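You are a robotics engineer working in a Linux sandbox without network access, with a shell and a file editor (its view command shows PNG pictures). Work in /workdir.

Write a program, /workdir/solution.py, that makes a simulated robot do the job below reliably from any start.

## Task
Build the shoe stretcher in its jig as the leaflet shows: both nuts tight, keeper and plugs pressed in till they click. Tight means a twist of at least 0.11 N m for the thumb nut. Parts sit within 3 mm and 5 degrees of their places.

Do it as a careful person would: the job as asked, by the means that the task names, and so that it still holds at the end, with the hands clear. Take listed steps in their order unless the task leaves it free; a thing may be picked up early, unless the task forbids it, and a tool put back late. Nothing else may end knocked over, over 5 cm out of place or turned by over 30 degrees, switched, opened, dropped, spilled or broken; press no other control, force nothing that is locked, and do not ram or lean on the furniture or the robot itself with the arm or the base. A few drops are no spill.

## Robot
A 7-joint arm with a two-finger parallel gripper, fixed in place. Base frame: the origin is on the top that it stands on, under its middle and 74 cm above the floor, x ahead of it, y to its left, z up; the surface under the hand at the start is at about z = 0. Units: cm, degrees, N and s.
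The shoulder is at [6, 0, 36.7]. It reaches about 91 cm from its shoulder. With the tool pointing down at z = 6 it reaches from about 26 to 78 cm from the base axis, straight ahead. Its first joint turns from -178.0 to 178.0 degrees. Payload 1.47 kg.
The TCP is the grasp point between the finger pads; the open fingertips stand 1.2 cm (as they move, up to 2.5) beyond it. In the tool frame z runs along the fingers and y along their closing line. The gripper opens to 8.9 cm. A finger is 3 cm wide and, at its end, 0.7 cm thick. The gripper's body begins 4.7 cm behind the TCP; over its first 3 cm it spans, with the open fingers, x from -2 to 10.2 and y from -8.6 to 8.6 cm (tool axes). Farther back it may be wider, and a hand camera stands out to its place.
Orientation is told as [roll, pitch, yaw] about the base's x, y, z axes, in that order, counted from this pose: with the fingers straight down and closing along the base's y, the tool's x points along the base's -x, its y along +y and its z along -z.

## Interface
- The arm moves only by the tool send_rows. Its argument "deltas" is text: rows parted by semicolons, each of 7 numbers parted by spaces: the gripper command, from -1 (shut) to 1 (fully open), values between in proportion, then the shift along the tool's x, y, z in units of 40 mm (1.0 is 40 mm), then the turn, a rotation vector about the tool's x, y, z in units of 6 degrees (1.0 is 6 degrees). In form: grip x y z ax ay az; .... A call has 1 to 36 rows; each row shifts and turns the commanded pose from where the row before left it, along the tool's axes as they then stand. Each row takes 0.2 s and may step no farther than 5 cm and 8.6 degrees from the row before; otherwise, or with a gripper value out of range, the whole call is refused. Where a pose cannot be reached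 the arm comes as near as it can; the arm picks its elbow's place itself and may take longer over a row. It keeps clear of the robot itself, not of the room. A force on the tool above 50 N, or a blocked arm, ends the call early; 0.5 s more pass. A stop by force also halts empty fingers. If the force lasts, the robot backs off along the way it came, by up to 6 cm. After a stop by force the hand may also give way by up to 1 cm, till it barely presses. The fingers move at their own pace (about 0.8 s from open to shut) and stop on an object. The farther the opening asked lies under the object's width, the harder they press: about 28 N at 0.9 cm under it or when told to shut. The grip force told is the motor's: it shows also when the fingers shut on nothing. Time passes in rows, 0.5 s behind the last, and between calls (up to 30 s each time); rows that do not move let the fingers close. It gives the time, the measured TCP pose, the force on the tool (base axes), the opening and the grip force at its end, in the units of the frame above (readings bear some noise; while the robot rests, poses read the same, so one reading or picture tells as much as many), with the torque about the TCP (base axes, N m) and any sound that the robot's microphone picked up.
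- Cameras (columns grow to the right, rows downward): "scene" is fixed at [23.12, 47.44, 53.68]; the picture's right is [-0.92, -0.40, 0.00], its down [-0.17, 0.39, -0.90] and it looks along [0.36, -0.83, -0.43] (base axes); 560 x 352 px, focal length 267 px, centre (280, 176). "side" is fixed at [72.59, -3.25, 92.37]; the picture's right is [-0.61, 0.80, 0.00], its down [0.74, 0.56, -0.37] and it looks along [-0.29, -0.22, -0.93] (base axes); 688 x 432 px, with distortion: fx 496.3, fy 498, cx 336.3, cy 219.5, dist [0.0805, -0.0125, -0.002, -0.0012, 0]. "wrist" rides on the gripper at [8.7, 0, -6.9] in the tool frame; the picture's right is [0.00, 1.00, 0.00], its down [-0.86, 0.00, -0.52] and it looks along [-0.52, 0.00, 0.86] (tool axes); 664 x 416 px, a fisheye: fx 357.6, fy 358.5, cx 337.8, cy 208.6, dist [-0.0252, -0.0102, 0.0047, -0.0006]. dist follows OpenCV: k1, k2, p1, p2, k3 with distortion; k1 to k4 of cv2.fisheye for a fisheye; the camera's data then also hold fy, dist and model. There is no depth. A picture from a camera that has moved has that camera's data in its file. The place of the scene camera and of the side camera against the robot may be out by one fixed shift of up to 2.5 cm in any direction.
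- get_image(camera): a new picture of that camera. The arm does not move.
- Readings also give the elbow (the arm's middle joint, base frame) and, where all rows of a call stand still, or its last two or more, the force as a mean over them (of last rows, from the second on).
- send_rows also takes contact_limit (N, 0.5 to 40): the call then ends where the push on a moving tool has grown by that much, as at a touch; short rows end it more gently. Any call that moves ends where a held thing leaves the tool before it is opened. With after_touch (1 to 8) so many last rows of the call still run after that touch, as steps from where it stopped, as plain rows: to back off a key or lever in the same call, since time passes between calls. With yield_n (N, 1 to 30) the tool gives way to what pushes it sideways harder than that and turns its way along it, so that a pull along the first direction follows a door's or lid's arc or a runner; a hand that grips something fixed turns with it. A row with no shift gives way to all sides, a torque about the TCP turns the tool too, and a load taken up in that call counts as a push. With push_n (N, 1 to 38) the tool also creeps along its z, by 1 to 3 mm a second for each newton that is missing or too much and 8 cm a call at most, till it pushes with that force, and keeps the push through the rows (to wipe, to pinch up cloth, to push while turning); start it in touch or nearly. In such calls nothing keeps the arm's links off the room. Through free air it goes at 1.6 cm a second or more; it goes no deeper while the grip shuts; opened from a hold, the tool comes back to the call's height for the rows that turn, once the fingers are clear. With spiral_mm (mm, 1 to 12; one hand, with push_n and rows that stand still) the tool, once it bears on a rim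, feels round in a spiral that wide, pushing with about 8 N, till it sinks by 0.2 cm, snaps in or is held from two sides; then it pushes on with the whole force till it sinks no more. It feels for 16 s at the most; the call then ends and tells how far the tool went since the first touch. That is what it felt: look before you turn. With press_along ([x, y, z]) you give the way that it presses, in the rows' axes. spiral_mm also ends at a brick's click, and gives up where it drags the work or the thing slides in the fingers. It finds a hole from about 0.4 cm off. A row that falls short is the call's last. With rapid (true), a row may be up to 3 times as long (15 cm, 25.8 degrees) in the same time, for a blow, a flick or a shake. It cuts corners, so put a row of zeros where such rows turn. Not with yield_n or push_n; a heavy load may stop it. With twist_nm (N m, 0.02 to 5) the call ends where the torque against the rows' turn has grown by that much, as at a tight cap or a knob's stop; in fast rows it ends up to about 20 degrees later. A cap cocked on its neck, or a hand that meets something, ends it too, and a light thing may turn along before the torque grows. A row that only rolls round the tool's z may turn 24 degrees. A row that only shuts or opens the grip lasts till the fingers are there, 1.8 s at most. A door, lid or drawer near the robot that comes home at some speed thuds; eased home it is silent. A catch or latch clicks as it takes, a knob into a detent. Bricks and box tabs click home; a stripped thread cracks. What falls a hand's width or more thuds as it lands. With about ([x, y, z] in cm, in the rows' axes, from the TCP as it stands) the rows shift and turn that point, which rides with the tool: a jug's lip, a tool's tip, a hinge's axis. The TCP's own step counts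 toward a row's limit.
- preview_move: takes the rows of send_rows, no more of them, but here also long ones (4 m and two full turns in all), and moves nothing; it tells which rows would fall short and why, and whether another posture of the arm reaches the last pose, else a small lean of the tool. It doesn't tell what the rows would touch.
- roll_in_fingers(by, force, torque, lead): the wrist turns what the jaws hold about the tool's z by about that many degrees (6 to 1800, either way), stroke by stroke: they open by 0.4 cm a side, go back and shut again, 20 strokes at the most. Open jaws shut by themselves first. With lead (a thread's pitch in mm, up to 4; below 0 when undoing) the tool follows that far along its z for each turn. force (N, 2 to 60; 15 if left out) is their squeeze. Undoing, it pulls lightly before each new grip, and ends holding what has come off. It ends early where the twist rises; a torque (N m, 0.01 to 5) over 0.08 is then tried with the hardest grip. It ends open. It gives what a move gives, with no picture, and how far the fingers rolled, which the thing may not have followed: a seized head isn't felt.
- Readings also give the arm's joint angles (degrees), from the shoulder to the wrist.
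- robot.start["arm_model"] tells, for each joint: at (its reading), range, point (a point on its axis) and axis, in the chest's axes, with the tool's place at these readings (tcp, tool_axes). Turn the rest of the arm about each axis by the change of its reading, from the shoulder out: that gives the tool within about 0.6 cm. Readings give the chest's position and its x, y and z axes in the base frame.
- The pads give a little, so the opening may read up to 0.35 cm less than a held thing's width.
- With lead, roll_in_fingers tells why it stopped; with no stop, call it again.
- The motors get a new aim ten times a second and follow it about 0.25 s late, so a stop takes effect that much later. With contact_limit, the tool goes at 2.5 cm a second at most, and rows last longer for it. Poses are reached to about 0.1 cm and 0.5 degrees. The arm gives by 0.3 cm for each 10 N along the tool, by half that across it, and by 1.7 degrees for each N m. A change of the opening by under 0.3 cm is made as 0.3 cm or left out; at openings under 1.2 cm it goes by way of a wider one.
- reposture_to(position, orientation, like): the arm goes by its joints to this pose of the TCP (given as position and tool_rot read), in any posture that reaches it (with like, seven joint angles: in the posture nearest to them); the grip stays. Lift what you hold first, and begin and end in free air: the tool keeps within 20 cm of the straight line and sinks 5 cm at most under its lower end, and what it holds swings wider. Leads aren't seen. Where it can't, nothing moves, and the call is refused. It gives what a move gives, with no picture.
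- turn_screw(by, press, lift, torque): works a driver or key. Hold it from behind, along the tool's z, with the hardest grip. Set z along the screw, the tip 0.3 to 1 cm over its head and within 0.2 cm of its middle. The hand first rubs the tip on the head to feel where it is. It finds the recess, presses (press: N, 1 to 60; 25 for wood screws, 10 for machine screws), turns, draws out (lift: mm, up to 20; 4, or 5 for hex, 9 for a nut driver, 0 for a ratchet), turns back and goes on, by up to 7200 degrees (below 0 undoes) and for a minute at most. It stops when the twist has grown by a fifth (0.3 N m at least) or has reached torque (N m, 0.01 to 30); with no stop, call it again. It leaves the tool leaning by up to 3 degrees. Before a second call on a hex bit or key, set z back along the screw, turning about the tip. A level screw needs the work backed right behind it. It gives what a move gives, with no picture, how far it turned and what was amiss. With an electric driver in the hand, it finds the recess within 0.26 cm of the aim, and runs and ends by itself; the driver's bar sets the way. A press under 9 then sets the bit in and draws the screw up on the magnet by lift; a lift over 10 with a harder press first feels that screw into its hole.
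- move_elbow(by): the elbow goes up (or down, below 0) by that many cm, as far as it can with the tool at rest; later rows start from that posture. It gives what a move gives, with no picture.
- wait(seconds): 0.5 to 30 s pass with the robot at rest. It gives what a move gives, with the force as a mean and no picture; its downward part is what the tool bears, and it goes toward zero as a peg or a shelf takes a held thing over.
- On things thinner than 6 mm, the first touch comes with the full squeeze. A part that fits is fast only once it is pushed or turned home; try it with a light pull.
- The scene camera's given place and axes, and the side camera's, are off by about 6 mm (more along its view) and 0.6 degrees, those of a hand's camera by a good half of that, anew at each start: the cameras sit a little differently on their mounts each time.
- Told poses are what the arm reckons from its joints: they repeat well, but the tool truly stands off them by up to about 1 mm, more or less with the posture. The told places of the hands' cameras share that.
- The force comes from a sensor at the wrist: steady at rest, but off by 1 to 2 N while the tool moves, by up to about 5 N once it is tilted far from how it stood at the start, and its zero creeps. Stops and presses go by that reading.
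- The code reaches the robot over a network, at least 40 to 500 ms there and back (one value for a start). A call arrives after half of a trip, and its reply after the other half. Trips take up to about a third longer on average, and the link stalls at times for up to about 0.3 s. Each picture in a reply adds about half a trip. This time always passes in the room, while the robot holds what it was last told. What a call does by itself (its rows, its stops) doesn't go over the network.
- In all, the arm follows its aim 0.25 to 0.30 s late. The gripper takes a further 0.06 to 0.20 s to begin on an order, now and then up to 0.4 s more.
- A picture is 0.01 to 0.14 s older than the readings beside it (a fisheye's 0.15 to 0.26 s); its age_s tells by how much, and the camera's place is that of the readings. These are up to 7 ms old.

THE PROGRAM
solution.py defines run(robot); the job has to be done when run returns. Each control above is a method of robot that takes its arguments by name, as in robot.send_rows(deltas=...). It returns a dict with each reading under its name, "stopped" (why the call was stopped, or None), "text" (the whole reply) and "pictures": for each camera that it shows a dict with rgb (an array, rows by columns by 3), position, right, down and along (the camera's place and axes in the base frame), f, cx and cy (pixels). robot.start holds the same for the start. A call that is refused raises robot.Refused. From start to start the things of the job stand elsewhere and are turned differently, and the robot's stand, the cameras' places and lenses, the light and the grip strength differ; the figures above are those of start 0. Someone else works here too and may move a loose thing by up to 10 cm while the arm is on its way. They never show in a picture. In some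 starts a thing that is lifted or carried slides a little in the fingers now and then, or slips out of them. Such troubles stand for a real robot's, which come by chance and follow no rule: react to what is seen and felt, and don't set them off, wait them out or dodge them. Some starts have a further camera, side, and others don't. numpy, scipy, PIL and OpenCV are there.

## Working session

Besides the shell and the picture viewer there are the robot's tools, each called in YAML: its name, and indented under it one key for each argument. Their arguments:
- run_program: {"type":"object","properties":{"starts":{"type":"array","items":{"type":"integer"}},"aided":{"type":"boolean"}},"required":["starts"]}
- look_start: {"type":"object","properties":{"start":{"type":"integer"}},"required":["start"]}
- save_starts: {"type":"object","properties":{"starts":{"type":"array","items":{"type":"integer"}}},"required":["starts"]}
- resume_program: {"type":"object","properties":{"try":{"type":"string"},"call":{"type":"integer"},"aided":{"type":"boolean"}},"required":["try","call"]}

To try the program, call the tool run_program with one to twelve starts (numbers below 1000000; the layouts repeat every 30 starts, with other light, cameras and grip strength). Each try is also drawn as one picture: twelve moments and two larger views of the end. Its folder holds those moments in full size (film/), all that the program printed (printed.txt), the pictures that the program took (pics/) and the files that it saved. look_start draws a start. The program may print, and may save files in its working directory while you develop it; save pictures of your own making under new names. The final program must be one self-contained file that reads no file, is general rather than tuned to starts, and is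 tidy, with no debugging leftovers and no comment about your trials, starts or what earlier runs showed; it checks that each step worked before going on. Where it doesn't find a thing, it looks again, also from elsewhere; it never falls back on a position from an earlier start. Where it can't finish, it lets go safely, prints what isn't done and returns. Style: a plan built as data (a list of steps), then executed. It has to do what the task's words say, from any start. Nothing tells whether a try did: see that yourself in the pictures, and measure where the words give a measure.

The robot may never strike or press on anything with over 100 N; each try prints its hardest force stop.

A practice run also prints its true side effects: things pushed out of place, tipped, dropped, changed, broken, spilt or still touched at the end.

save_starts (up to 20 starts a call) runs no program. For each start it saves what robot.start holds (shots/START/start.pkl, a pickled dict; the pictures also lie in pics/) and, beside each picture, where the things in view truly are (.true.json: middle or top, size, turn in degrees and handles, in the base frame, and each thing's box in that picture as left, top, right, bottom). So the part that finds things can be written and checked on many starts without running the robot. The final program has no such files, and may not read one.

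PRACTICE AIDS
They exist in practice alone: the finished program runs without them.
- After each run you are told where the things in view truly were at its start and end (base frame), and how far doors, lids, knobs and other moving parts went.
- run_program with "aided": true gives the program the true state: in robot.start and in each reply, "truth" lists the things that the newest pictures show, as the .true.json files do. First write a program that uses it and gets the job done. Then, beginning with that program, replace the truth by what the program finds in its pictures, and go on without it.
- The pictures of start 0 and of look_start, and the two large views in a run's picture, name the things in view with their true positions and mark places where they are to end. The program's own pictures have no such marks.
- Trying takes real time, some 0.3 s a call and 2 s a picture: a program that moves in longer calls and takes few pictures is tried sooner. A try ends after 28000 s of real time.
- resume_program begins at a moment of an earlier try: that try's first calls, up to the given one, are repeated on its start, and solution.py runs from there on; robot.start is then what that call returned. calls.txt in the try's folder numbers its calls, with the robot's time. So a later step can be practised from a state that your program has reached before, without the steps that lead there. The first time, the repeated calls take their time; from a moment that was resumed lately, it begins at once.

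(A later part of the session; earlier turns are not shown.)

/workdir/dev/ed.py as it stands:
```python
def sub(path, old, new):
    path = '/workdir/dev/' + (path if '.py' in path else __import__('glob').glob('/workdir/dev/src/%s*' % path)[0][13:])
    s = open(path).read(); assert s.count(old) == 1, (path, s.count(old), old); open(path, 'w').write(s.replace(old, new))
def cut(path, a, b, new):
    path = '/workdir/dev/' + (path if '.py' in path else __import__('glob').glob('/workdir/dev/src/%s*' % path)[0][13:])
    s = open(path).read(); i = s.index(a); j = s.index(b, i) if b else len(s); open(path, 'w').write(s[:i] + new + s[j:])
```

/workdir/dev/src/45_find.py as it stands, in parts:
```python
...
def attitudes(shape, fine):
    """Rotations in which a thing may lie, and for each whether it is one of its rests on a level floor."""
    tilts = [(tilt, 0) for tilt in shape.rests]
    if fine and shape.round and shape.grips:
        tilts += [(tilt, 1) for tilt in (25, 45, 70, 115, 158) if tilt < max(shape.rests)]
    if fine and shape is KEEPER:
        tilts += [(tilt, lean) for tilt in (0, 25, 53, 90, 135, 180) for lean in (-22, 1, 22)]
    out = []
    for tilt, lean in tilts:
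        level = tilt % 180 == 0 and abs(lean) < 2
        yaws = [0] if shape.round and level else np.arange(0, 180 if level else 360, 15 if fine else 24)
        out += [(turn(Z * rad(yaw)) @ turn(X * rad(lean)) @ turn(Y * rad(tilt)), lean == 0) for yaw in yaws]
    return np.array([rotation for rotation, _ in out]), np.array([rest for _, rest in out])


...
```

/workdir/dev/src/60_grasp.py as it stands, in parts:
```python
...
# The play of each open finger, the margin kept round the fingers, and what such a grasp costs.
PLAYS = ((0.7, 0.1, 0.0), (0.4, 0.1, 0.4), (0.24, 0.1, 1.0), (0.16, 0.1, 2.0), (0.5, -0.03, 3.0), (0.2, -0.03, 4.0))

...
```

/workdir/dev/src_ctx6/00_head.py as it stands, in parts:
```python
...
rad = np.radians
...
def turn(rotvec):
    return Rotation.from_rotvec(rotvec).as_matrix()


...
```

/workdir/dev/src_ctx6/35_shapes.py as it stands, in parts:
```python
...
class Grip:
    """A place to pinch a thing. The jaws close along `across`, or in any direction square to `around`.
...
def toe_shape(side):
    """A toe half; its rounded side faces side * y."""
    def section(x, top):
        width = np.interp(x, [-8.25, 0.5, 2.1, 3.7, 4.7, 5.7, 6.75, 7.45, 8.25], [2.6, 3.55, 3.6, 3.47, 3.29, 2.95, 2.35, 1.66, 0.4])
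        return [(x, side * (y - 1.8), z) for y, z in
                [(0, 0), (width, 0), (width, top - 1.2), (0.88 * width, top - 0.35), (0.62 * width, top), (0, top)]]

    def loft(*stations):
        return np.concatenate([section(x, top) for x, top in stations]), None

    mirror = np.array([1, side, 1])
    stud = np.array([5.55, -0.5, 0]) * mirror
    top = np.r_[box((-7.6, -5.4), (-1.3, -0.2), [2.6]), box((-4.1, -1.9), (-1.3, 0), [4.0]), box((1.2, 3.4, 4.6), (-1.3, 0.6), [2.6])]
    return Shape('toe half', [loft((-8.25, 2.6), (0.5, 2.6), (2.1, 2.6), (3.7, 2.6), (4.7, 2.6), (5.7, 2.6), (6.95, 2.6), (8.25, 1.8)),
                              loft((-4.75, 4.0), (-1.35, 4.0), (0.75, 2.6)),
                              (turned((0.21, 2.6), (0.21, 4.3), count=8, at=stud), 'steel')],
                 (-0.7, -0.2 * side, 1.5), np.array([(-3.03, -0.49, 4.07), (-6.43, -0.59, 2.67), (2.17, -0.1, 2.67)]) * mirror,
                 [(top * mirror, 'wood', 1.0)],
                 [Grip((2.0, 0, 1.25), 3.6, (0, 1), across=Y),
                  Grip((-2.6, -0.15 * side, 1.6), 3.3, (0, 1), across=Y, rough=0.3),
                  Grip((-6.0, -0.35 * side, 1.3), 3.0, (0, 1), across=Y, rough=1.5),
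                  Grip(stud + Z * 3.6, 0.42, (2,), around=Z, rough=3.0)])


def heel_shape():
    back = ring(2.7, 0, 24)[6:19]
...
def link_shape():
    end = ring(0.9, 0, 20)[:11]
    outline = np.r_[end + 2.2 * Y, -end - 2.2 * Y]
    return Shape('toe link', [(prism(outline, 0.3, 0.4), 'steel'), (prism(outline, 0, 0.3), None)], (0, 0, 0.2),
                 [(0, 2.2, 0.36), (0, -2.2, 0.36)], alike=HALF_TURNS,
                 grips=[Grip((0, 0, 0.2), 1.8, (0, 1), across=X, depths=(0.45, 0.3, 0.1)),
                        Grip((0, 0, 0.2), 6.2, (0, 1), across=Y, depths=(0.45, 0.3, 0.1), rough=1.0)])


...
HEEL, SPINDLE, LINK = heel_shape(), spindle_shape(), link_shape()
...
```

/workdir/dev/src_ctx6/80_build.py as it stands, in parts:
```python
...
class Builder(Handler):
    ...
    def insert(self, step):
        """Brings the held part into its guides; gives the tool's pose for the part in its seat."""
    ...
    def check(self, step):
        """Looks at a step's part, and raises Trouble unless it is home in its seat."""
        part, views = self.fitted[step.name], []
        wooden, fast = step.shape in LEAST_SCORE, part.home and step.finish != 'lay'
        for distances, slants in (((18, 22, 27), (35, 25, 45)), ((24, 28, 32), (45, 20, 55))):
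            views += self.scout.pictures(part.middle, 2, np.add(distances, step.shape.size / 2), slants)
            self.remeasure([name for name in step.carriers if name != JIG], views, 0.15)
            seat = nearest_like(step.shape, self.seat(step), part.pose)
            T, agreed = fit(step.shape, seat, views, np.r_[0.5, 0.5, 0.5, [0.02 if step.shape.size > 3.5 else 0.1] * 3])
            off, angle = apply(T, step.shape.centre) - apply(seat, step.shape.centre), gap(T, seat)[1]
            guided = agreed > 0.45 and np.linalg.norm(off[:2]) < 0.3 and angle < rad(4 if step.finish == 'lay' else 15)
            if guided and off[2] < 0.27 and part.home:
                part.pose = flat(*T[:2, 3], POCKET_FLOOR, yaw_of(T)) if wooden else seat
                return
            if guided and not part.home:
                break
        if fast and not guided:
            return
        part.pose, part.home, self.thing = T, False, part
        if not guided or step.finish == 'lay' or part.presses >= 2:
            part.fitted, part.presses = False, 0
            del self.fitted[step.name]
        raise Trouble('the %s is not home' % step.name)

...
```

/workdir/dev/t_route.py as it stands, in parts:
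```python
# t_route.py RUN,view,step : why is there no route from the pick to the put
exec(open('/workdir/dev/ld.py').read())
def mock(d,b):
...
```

```bash
cd /workdir/dev; export OMP_NUM_THREADS=1; cat > /tmp/e6.py <<'EOF'
import sys; sys.path.insert(0,'/workdir/dev')
from ed import *
sub('35', """                  Grip(stud + Z * 3.6, 0.42, (2,), around=Z, rough=3.0)])
""", """                  Grip(stud + Z * 3.6, 0.42, (2,), around=Z, rough=3.0)]
                 + [Grip((x, y * side, 1.4), width, (0, 1), across=turn(X * rad(roll)) @ Y, rough=4 + abs(roll) / 5)
                    for x, y, width in ((-6.0, -0.35, 3.25), (2.0, 0, 3.85)) for roll in (-20, -10, 10, 20)])
""")
sub('60', "(0.16, 0.1, 2.0), (0.5, -0.03, 3.0)", "(0.16, 0.1, 2.0), (1.3, 0.1, 2.5), (0.5, -0.03, 3.0)")
sub('35', "across=X, depths=(0.45, 0.3, 0.1)),", "across=X, depths=(0.45, 0.3, 0.06, -0.1)),")
sub('35', "across=Y, depths=(0.45, 0.3, 0.1), rough=1.0)", "across=Y, depths=(0.45, 0.3, 0.06, -0.1), rough=1.0)")
sub('45', """    out = []
    for tilt, lean in tilts:""", """    if fine and shape is LINK:
        tilts += [(tilt, lean) for tilt in (0, 25, 50, 75) for lean in (-20, 1, 20)]
    out = []
    for tilt, lean in tilts:""")
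sub('80', "angle < rad(4 if step.finish == 'lay' else 15)", "angle < rad(4 if step.shape.size > 3.5 else 12)")
EOF
python /tmp/e6.py; ./iv 024_start22 link | cut -c1-150; timeout 400 python t_route.py 024_start16,11,aside | grep -v '^\[\|^ends'
```

```text
v65 True <toe link [15.34 15.19  1.73] y-179.0 t0.0 s0.99> TRUE toe link d[0.07 0.02 0.03] dyaw -180.0 tilt 0
v72 True <toe link [12.3   7.2   0.46] y-88.7 t0.0 s0.57> TRUE toe link d[-0.03  0.02  0.06] dyaw 0.3 tilt 153
v77 False <toe link [12.15  7.01  0.61] y-88.1 t0.2 s0.91> TRUE toe link d[-0.05  0.26  0.21] dyaw 0.9 tilt 153
v80 False <toe link [12.32  7.27 -0.08] y-89.4 t0.0 s0.95> TRUE toe link d[ 0.   -0.05 -0.48] dyaw -0.4 tilt 153
v83 True <toe link [12.31  7.2   0.45] y-88.8 t0.0 s0.62> TRUE toe link d[-0.04  0.02  0.05] dyaw 0.2 tilt 153
v104 False <toe link [12.26  7.19  0.34] y-88.4 t0.1 s0.68> TRUE toe link d[-0.01  0.05 -0.06] dyaw 0.6 tilt 153
v107 True <toe link [12.31  7.22  0.41] y-88.7 t0.0 s0.57> TRUE toe link d[-0.02  0.    0.01] dyaw 0.3 tilt 153
v111 False <toe link [12.27  7.2   0.42] y-87.6 t0.1 s0.65> TRUE toe link d[-0.01  0.04  0.02] dyaw 1.4 tilt 153
v114 False <toe link [12.38  7.23 -0.1 ] y-89.1 t0.0 s0.90> TRUE toe link d[-0.07 -0.05 -0.5 ] dyaw -0.1 tilt 153
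v132 True <toe link [12.26  7.18  0.48] y-89.3 t0.0 s0.57> TRUE toe link d[-0.02  0.06  0.08] dyaw -0.3 tilt 153
v143 False <toe link [11.5  41.48 -0.07] y166.7 t0.0 s0.41> TRUE bunion plug d[19.58 -2.85 -0.87] dyaw -93.3 tilt 0Traceback (most recent call last):
  File "/workdir/dev/t_route.py", line 21, in <module>
    B.take=lambda th,gr:setattr(B,'g',gr); B.set_down=lambda *a:None; B.put_aside(me,lambda goal:B.grasp_for(PLAN[0],Thing(me.shape,goal),me)); g=B.g; lift=1.8
                                                                      ~~~~~~~~~~~^^^^^^^^^^^^^^^^^^^^^^^^^^^^^^^^^^^^^^^^^^^^^^^^^^^^^^^^^^^^^
  File "/workdir/dev/src/80_build.py", line 149, in put_aside
    raise Trouble('no way to take the %s' % thing.shape.name)
Trouble: no way to take the toe half
```

```bash
cd /workdir; ls dev dev/src; wc -l dev/src/*.py
```

```text
dev:
all.txt
base.py
c1.py
c2.py
c3.py
c_keeper.pkl
c_nut.pkl
c_plug.pkl
collect.py
collect2.py
colours.pkl
crops.py
debug.py
ed.py
fits.py
hv.py
iv
jig_cam.pkl
jig_tool.pkl
jig_tp.pkl
jigfit.py
lay.py
ld.py
leaf.py
lg
m2.py
m3.py
m4.py
m5.py
m6.py
m7.py
m_scene0.png
m_scene1.png
m_scene2.png
m_side0.png
m_side1.png
m_side2.png
m_toe.py
m_wrist0.png
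m_wrist1.png
m_wrist2.png
mk
mm.py
mont.py
o.png
o2.png
pics.py
prev.pkl
reg
sm
src
src_ctx3
src_ctx4
src_ctx5
src_ctx6
t_big.py
t_blk.py
t_c.py
t_cand.py
t_fine.py
t_hard.py
t_ik.py
t_insp.py
t_l.py
t_n.py
t_plan.py
t_prev.py
t_prof.py
t_prof2.py
t_prof3.py
t_px.py
t_regrasp.py
t_route.py
t_s2.py
t_s3.py
t_s4.py
t_small.py
t_tap.py
t_wall.py
t_way.py
t_x.py
toes.pkl
vt.py
x_prev.py
x_push.py

dev/src:
00_head.py
10_arm.py
20_view.py
30_jig.py
35_shapes.py
40_space.py
45_find.py
50_hand.py
55_bench.py
60_grasp.py
70_eye.py
80_build.py
   108 dev/src/00_head.py
    65 dev/src/10_arm.py
   171 dev/src/20_view.py
    97 dev/src/30_jig.py
   146 dev/src/35_shapes.py
   162 dev/src/40_space.py
   399 dev/src/45_find.py
   227 dev/src/50_hand.py
   128 dev/src/55_bench.py
   211 dev/src/60_grasp.py
   126 dev/src/70_eye.py
   403 dev/src/80_build.py
  2243 total
```

```bash
cd /workdir/dev; cat src/00_head.py src/10_arm.py src/20_view.py src/30_jig.py
```

```text
"""Builds the shoe stretcher in its jig. Units: cm, N and, inside the program, radians."""
import math
from contextlib import suppress
from dataclasses import dataclass, field, replace
from functools import cached_property

import cv2
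import numpy as np
from scipy import ndimage
from scipy.optimize import least_squares
from scipy.spatial import ConvexHull
from scipy.spatial.transform import Rotation

X, Y, Z = np.eye(3)
DOWN = np.diag([-1.0, 1.0, -1.0])
rad = np.radians


class Trouble(Exception):
    """A step did not work as planned."""


def unit(v):
    v = np.asarray(v, float)
    return v / np.maximum(np.linalg.norm(v, axis=-1, keepdims=True), 1e-12)


def turn(rotvec):
    return Rotation.from_rotvec(rotvec).as_matrix()


def turn_of(matrix):
    return Rotation.from_matrix(matrix).as_rotvec()


def wrap(angle):
    return (angle + np.pi) % (2 * np.pi) - np.pi


def pose(position=(0, 0, 0), rotation=np.eye(3)):
    """A 4 x 4 pose, or a stack of them."""
    position, rotation = np.asarray(position, float), np.asarray(rotation, float)
    out = np.zeros(np.broadcast_shapes(position.shape[:-1], rotation.shape[:-2]) + (4, 4))
    out[..., :3, :3], out[..., :3, 3], out[..., 3, 3] = rotation, position, 1.0
    return out


def flat(x, y, z=0.0, yaw=0.0):
    return pose((x, y, z), turn(Z * yaw))


def inv(T):
    back = np.swapaxes(T[..., :3, :3], -1, -2)
    return pose(-(back @ T[..., :3, 3:])[..., 0], back)


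def apply(T, points):
    return np.asarray(points, float) @ np.swapaxes(T[..., :3, :3], -1, -2) + (
        T[:3, 3] if T.ndim == 2 else T[..., None, :3, 3])


def shifted(T, by):
    return pose(T[..., :3, 3] + by, T[..., :3, :3])


def yaw_of(T):
    return np.arctan2(T[..., 1, 0], T[..., 0, 0])


def tilt_of(T):
    return np.arccos(np.clip(T[..., 2, 2], -1, 1))


def gap(A, B):
    """Distance and angle between two poses."""
    return np.linalg.norm(A[:3, 3] - B[:3, 3]), np.linalg.norm(turn_of(A[:3, :3].T @ B[:3, :3]))


def between(A, B, share):
    """Poses on the straight way from A to B."""
    share = np.asarray(share, float)[:, None]
    return pose(A[:3, 3] + share * (B[:3, 3] - A[:3, 3]), A[:3, :3] @ turn(share * turn_of(A[:3, :3].T @ B[:3, :3])))


def hand_axes(yaw, pitch=0.0, roll=0.0):
    """Tool axes: fingers down, pitched (above 0 lifts the camera), rolled, then turned about the vertical."""
    yaw, pitch, roll = (np.asarray(a, float)[..., None] for a in (yaw, pitch, roll))
    return turn(yaw * Z) @ turn(roll * X) @ turn(pitch * Y) @ DOWN


def box(x, y, z):
    return np.array([(a, b, c) for a in x for b in y for c in z], float)


def ring(radius, z, count=16, at=(0, 0)):
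    angle = np.arange(count) * 2 * np.pi / count
    return np.c_[at[0] + radius * np.cos(angle), at[1] + radius * np.sin(angle), np.full(count, z)]


def prism(polygon, low, high):
    return np.array([(x, y, z) for z in (low, high) for x, y in np.asarray(polygon)[:, :2]], float)


def turned(*levels, count=20, at=(0, 0)):
    """A round piece about an upright axis, from (radius, z) pairs."""
    return np.concatenate([ring(radius * 1.005, z, count, at) for radius, z in levels])


# ---------------------------------------------------------------- the arm

FULL_OPENING = 8.89
PLATE = ((-13.7, 13.9), (-13.0, 21.7), (7.3, 10.1))
CAMERA_MOUNT = pose((8.65, 0, -6.87), [[0, -0.8563, -0.5165], [1, 0, 0], [0, -0.5165, 0.8563]])


def tip_depth(opening):
    """How far the fingertips stand beyond the TCP at an opening."""
    swing = np.arcsin(0.6448 - (FULL_OPENING - opening) / 11.0)
    return 5.5 * np.cos(swing) - 3.0


class Chain:
    """The arm's kinematics, for many postures at a time."""

    def __init__(self, start):
        model = start['arm_model']
        chest = np.array(start['chest position'], float)
        self.rest = rad(model['at'])
        self.low, self.high = rad(model['range']).T
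        self.points = np.array(model['point']) + chest
        self.axes = unit(model['axis'])
        self.tool = pose(np.array(model['tcp']) + chest, turn(turn_of(np.array(model['tool_axes']).T)))
        self.shoulder = self.points[0]
        self.cross = np.array([np.cross(np.eye(3), a) for a in self.axes])

    def forward(self, q):
        """Tool poses, and the joints' points and axes."""
        R, t = np.broadcast_to(np.eye(3), (len(q), 3, 3)), np.zeros((len(q), 3))
        points, axes = np.empty((len(q), 7, 3)), np.empty((len(q), 7, 3))
        sin, cos = np.sin(q - self.rest), np.cos(q - self.rest)
        for j, K in enumerate(self.cross):
            points[:, j], axes[:, j] = R @ self.points[j] + t, R @ self.axes[j]
            R = R @ (np.eye(3) + sin[:, j, None, None] * K + (1 - cos[:, j, None, None]) * (K @ K))
            t = points[:, j] - R @ self.points[j]
        return pose(t, R) @ self.tool, points, axes

    def azimuth(self, T):
        return np.arctan2(T[..., 1, 3] - self.shoulder[1], T[..., 0, 3] - self.shoulder[0])

    def solve(self, goals, seed=None, rounds=24):
        """Elbow-up postures for tool poses, and whether each is reached with room to spare in the joints."""
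        if seed is None:
            wrist = shifted(goals, -20 * goals[:, :3, 2])
            q = np.tile(rad([0, 20, 0, 120, 0, 45, 0]), (len(goals), 1))
            q[:, 0] = self.azimuth(wrist)
            q[:, 6] = wrap(q[:, 0] - np.arctan2(-goals[:, 0, 1], goals[:, 1, 1]) + np.pi)
        else:
            q = np.array(np.broadcast_to(seed, (len(goals), 7)))
        damping = np.diag([1, 1, 40, 1, 1, 1, 1]) * 1.5
        for _ in range(rounds):
            T, points, axes = self.forward(q)
            miss = np.c_[goals[:, :3, 3] - T[:, :3, 3], 20 * turn_of(goals[:, :3, :3] @ np.swapaxes(T[:, :3, :3], 1, 2))]
            Jt = np.concatenate([np.cross(axes, T[:, None, :3, 3] - points), 20 * axes], 2)
            pull = (Jt @ miss[..., None])[..., 0]
            pull[:, 2] -= 0.3 * damping[2, 2] * q[:, 2]
            step = np.linalg.solve(Jt @ np.swapaxes(Jt, 1, 2) + damping, pull[..., None])[..., 0]
            q = q + step * np.minimum(1, 0.5 / np.maximum(abs(step).max(1, keepdims=True), 1e-9))
            q[:, 6] = wrap(q[:, 6])
            q[:, :6] = np.clip(q[:, :6], np.maximum(self.low, rad([-175, -116, -175, 30, -175, -95, -175]))[:6], self.high[:6])
        spare = np.minimum(q - self.low, self.high - q)
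        return q, (np.linalg.norm(miss, axis=1) < 0.15) & (spare.min(1) > rad(6)) & (q[:, 1] > rad(-18))


# ---------------------------------------------------------------- pictures

def soft(value):
    return 0.5 + 0.5 * np.tanh(0.5 * value)


@dataclass
class Lens:
    """What all pictures share: the camera's place on the tool, gains that undo its colour cast, grey patches."""
    mount: np.ndarray = field(default_factory=CAMERA_MOUNT.copy)
    gains: np.ndarray = field(default_factory=lambda: np.ones(3, np.float32))
    greys: list = field(default_factory=list)


class View:
    """One picture of the wrist camera."""

    def __init__(self, picture, hand, opening, lens):
        self.rgb = np.asarray(picture['rgb'], np.float32)
        self.focal = np.array([picture['f'], picture.get('fy', picture['f'])])
        self.centre = np.array([picture['cx'], picture['cy']])
        self.dist = np.asarray(picture['dist'], float)
        self.hand, self.opening, self.lens = hand, opening, lens
        self.size = np.array(self.rgb.shape[1::-1])
        self.cache = {}

    @property
    def camera(self):
        return self.hand @ self.lens.mount

    @property
    def eye(self):
        return self.camera[:3, 3]

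    def bend(self, angle):
        a2, k = angle * angle, self.dist
        return 1 + a2 * (k[0] + a2 * (k[1] + a2 * (k[2] + a2 * k[3])))

    def project(self, points):
        camera = self.camera
        local = (points - camera[:3, 3]) @ camera[:3, :3]
        radius = np.maximum(np.hypot(local[..., 0], local[..., 1]), 1e-9)
        angle = np.minimum(np.arctan2(radius, local[..., 2]), 1.35)
        return self.centre + self.focal * local[..., :2] * (angle * self.bend(angle) / radius)[..., None]

    def rays(self, pixels):
        m = (np.asarray(pixels, float) - self.centre) / self.focal
        bent = np.maximum(np.linalg.norm(m, axis=-1), 1e-9)
        angle = bent
        for _ in range(6):
            angle = bent / self.bend(angle)
        return np.concatenate([m * (np.sin(angle) / bent)[..., None], np.cos(angle)[..., None]], -1) @ self.camera[:3, :3].T

    def at_height(self, pixels, z):
        rays = self.rays(pixels)
        return self.eye + rays * ((z - self.eye[2]) / np.minimum(rays[..., 2], -1e-3))[..., None]

    @staticmethod
    def read(image, pixels, outside=0.0):
        listed = np.asarray(pixels, np.float32).reshape(-1, 2)
        grid = np.resize(listed, (len(listed) // 256 + 1, 256, 2))
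        values = cv2.remap(image, grid, None, cv2.INTER_LINEAR, borderValue=(outside,) * 4)
        return values.reshape((-1,) + image.shape[2:])[:len(listed)].reshape(np.shape(pixels)[:-1] + image.shape[2:])

    def mask(self, pieces, grow=0):
        """1 where the picture shows any of these convex pieces."""
        mask, axis = np.zeros(self.rgb.shape[:2], np.uint8), self.camera[:3, 2]
        for piece in pieces:
            if (unit(piece - self.eye) @ axis).max() > 0.3:
                cv2.fillConvexPoly(mask, np.int32(16 * cv2.convexHull(np.float32(self.project(piece)))), 1, shift=4)
        return cv2.dilate(mask, np.ones((2 * grow + 1,) * 2, np.uint8))

    @property
    def clear(self):
        """1 where the picture shows the room and not the fingers or the lens's rim."""
        if 'clear' not in self.cache:
            disc = cv2.circle(np.zeros(self.rgb.shape[:2], np.uint8), np.int32(self.centre).tolist(), int(self.focal[0]), 1, -1)
            fingers = self.mask([apply(self.hand, piece) for piece in finger_pieces(self.opening)], 2)
            self.cache['clear'] = np.float32(cv2.erode(disc, np.ones((5, 5), np.uint8), borderValue=0) > fingers)
        return self.cache['clear']

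    def cover(self, pieces):
        """Leaves out of the clear part of the picture what these pieces hide."""
        self.cache['clear'] = self.clear * (1 - self.mask(pieces, 2))

    def sees(self, points):
        return (self.read(self.clear, self.project(points)) > 0.99) & ~behind_stand(self.eye, points)

    @property
    def green(self):
        if 'green' not in self.cache:
            self.cache['green'] = self.rgb @ np.float32([-0.385, 1, -0.615])
        return self.cache['green']

    def layer(self, name):
        """For each pixel: how well it fits a material's colour, its log brightness, or how much it is a dark spot."""
        if name not in self.cache:
            rgb = cv2.GaussianBlur(self.rgb, (0, 0), 0.7)
            r, light, b = cv2.split(np.log(rgb * self.lens.gains + 4))
            redder, warmer = r - light, light - b
            grey = soft((0.18 - np.hypot(redder, warmer + 0.03)) / 0.025)
            glare = soft((rgb[..., 1] - 238) / 3) * np.maximum(soft((rgb[..., 2] - 222) / 4), soft((warmer - 0.42) / 0.02))
            glare = np.maximum(glare, 0.85 * soft((rgb[..., 1] - 249) / 1.5))
            bright = np.log(rgb @ np.float32([0.5, 0.4, 0.1]) + 10)
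            blurs = [cv2.GaussianBlur(bright, (0, 0), s) for s in (0.9, 1.5, 2.5, 4.2, 7.0)]
            spot = np.max([wide - fine for fine, wide in zip(blurs, blurs[2:])], 0)
            red, green, blue = cv2.split(rgb * self.lens.gains)
            dull = (0.62 * soft((19 - red + blue) / 2.5) + 0.38 * soft((6 - red + blue) / 2)) * soft((red - green + 10) / 1.5)
            dark, steel = soft((105 - green) / 8), np.maximum(grey * soft((light - 3.9) / 0.08), glare)
            scale = np.clip(self.scale(self.at_height(self.centre, 1.0)), 3, 32)
            shade = cv2.morphologyEx(light, cv2.MORPH_BLACKHAT, np.ones((int(2.8 * scale) | 1,) * 2, np.uint8))
            on_grey = self.mask(self.lens.greys, 2) > 0
            dark = np.where(on_grey, dark * (0.45 * soft((shade - 0.33) / 0.05) + 0.55 * soft((shade - 0.8) / 0.08)), dark)
            steel = np.where(on_grey, 0.45 * steel, steel)
            ringed = cv2.morphologyEx(dull * dark, cv2.MORPH_CLOSE, cv2.getStructuringElement(cv2.MORPH_ELLIPSE, (int(1.3 * scale) | 1,) * 2))
            self.cache.update(
                edge=np.minimum(np.hypot(*np.gradient(blurs[0])) / 0.08, 1),
                tones=np.log(rgb + 12), bright=bright, spot=np.clip(spot / 0.25, 0, 1), black=np.maximum(dull * dark, ringed * soft((6 - red + blue) / 2)), steel=steel,
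                brass=np.maximum(soft((warmer - 0.52 - 0.3 * np.maximum(0, 4.4 - light)) / 0.035), 0.7 * glare),
                red=soft((redder - warmer - 0.27) / 0.035) * soft((redder - 0.3) / 0.03),
                wood=soft((light - 4.72) / 0.12 + np.minimum(0.035 - redder + warmer, 0.1) / 0.025)
                * soft((redder - 0.07) / 0.015) * soft((0.52 - warmer) / 0.03))
        return self.cache[name]

    def value(self, name, points, unseen=0.0):
        return np.where(self.sees(points), self.read(self.layer(name), self.project(points)), unseen)

    def scale(self, point):
        """Pixels to a cm at a point."""
        return self.focal[0] / np.linalg.norm(point - self.eye, axis=-1)


def behind_stand(eye, points):
    """Whether the robot's plate hides points from an eye."""
    hidden = False
    for z in (PLATE[2][0], PLATE[2][1]):
        share = np.clip((z - points[..., 2:]) / np.maximum(eye[..., 2:] - points[..., 2:], 1e-3), 0, 1)
        x, y, _ = np.moveaxis(points + share * (eye - points), -1, 0)
        hidden = hidden | (x > PLATE[0][0]) & (x < PLATE[0][1]) & (y > PLATE[1][0]) & (y < PLATE[1][1])
    return hidden


def finger_pieces(opening):
    """Convex pieces that cover the fingers and their links, in the tool frame."""
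    half, tip = opening / 2, tip_depth(opening)
    pieces = [box((-1.5, 1.5), (half, half + 0.7), (tip, tip - 4.6)),
              box((-0.9, 0.9), (half, half + 1.45), (tip - 1.5, tip - 4.6)),
              np.r_[box((-1.6, 1.6), (half + 0.2, half + 2.2), (tip - 3.9, tip - 6.5)),
                    box((-1.6, 1.6), (half + 0.2, half + 4.6), (tip - 5.6, tip - 6.5))]]
    return [piece * (1, side, 1) for piece in pieces for side in (1, -1)]


def steepest(view, image, pixels, normals, reach):
    """Offsets along the normals to where the image falls fastest, and how fast it falls there."""
    steps = np.arange(-reach - 1, reach + 1.1, 0.5)
    line = pixels[:, None] + steps[:, None] * normals[:, None]
    fall = -2 * ndimage.gaussian_filter1d(view.read(image, line), 1.5, axis=1, order=1, mode='nearest')
    best = np.clip((fall * (1 - 0.3 * (steps / reach) ** 2)).argmax(1), 1, len(steps) - 2)
    before, peak, after = (fall[np.arange(len(fall)), best + k] for k in (-1, 0, 1))
    offset = steps[best] + np.clip(0.25 * (before - after) / np.minimum(before - 2 * peak + after, -1e-6), -0.5, 0.5)
    return offset, np.where(abs(offset) < reach, peak, 0.0)


def image_normals(view, points, tangents, outward):
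    """Pixels of edge points, and the unit normals of their edges there, pointing outward."""
    pixels = view.project(points)
    along = view.project(points + 0.02 * tangents) - pixels
    normals = unit(np.stack([along[:, 1], -along[:, 0]], 1))
    return pixels, normals * np.sign(((view.project(points + 0.02 * outward) - pixels) * normals).sum(1))[:, None]


# ---------------------------------------------------------------- the jig, and the camera's mount

JIG_TOP, POCKET_FLOOR = 1.6, 1.2
JIG_GREEN = np.array([82, 125, 102])
JIG_OUTLINE = np.array([(-17, -6), (17, -6), (17, 6), (-17, 6)], float)
TOE_POCKET = np.array([(-1.57, 0.82), (15.05, 0.82), (15.02, 1.36), (14.25, 2.64), (13.52, 3.34), (12.46, 3.94),
                       (11.42, 4.27), (10.44, 4.45), (8.82, 4.57), (7.26, 4.54), (2.24, 3.99), (-1.57, 3.56)])
HEEL_POCKET = np.array([(-10.02, -2.77), (-10.02, 2.77), (-12.7, 2.77), (-13.46, 2.62), (-14.1, 2.35), (-14.9, 1.65),
                        (-15.3, 1.02), (-15.52, 0), (-15.3, -1.02), (-14.9, -1.65), (-14.1, -2.35), (-13.46, -2.62),
                        (-12.7, -2.77)])
POCKETS = [TOE_POCKET, TOE_POCKET[::-1] * (1, -1), HEEL_POCKET]


def along_polygon(polygon, step):
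    """Points on a counter-clockwise polygon, with their tangents and outward normals, at z = 0."""
    points, tangents = [], []
    for a, b in zip(polygon, np.roll(polygon, -1, 0)):
        count = max(1, int(np.linalg.norm(b - a) / step))
        points += [a + (b - a) * (k + 0.5) / count for k in range(count)]
        tangents += [unit(b - a)] * count
    points, tangents = (np.c_[np.array(v), np.zeros(len(v))] for v in (points, tangents))
    return points, tangents, np.cross(tangents, Z)


JIG_EDGES = [np.concatenate(v) for v in zip(along_polygon(JIG_OUTLINE, 0.4),
                                            *(along_polygon(p[::-1], 0.4) for p in POCKETS))]


def spot_jig(views):
    """The jig's rough pose, by matching its green top in the pictures; None if they don't show it."""
    scale, corner = 1.5, np.array([-40.0, -90.0])
    grid = np.stack(np.meshgrid(np.arange(220), np.arange(270)), -1) / scale + corner
    grid = np.concatenate([grid, np.full(grid.shape[:2] + (1,), JIG_TOP)], -1)
    votes, seen = 0.0, 1e-3
    for view in views:
        pixels = view.project(grid)
        clear = view.read(view.clear, pixels)
        votes = votes + clear * view.read(np.float32(view.green > 0.065 * view.rgb.sum(2) + 2), pixels)
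        seen = seen + clear
    green = np.float32(np.where(seen > 0.5, 2 * votes / seen - 1, 0))
    best = (0.0, None)
    for yaw in rad(np.arange(0, 360, 3)):
        kernel = np.zeros((65, 65), np.float32)
        for polygon, value in [(JIG_OUTLINE * (1.12, 1.35), -1), (JIG_OUTLINE, 1)] + [(p, -1) for p in POCKETS]:
            corners = polygon @ turn(Z * yaw)[:2, :2].T * scale + 32
            cv2.fillPoly(kernel, [np.int32(corners * 16)], value, shift=4)
        kernel = np.where(kernel > 0, 0.5 / (kernel > 0).sum(), 0.5 * kernel / (kernel < 0).sum())
        _, score, _, (col, row) = cv2.minMaxLoc(cv2.filter2D(green, -1, np.float32(kernel), borderType=cv2.BORDER_CONSTANT))
        if score > best[0]:
            best = score, flat(*grid[row, col, :2], 0, yaw)
    return best[1] if best[0] > 0.55 else None


def fit_jig(views, jig, reaches, mount=None):
    """Fits the jig's pose to its edges in the pictures; and with it the camera's mount, in place, if that is given."""
    points, tangents, outward = JIG_EDGES
    points = points + Z * JIG_TOP
    state = np.r_[jig[:2, 3], yaw_of(jig)]
    usual, spread = state, np.array([0.3, 0.3, 0.003])
    if mount is not None:
        state = np.r_[state, mount[:3, 3] - CAMERA_MOUNT[:3, 3], turn_of(CAMERA_MOUNT[:3, :3].T @ mount[:3, :3])]
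        usual, spread = np.r_[usual, np.zeros(6)], np.r_[9, 9, 9, [0.35] * 3, [rad(0.35)] * 3]

    def placed(values):
        if mount is not None:
            mount[:] = pose(CAMERA_MOUNT[:3, 3] + values[3:6], CAMERA_MOUNT[:3, :3] @ turn(values[6:]))
        return flat(values[0], values[1], 0, values[2])

    def misses(values):
        T = placed(values)
        return np.concatenate([((view.project(apply(T, model)) - pixels) * normals).sum(1)
                               for view, model, pixels, normals in marks] + [3 * (values - usual) / spread])

    for reach in reaches:
        jig, marks = placed(state), []
        for view in views:
            world = apply(jig, points)
            pixels, normals = image_normals(view, world, tangents @ jig[:3, :3].T, outward @ jig[:3, :3].T)
            span = max(2.5, reach * view.focal[0] / np.linalg.norm(view.eye - jig[:3, 3]))
            offset, fall = steepest(view, view.green, pixels, normals, span)
            good = view.sees(world) & (fall > max(1.5, 0.4 * np.percentile(fall, 70)))
            marks.append((view, points[good], (pixels + offset[:, None] * normals)[good], normals[good]))
        state = least_squares(misses, state, loss='soft_l1', f_scale=0.4, x_scale='jac', max_nfev=12).x
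    return placed(state)


def calibrate(views, jig, lens):
    """Sets the camera's mount by the jig's edges and its gains by the jig's green; gives the jig's pose."""
    jig = fit_jig(views, jig, (1.3, 0.8, 0.4, 0.25, 0.15, 0.15), lens.mount)
    patch = apply(jig, box(np.arange(-9, -2, 0.7), np.arange(-5, 5.5), [JIG_TOP]))
    green = np.concatenate([view.read(view.rgb, view.project(patch))[view.sees(patch)] for view in views])
    lens.gains = np.float32(JIG_GREEN / np.median(green, 0))
    for view in views:
        view.cache.clear()
    return jig
```

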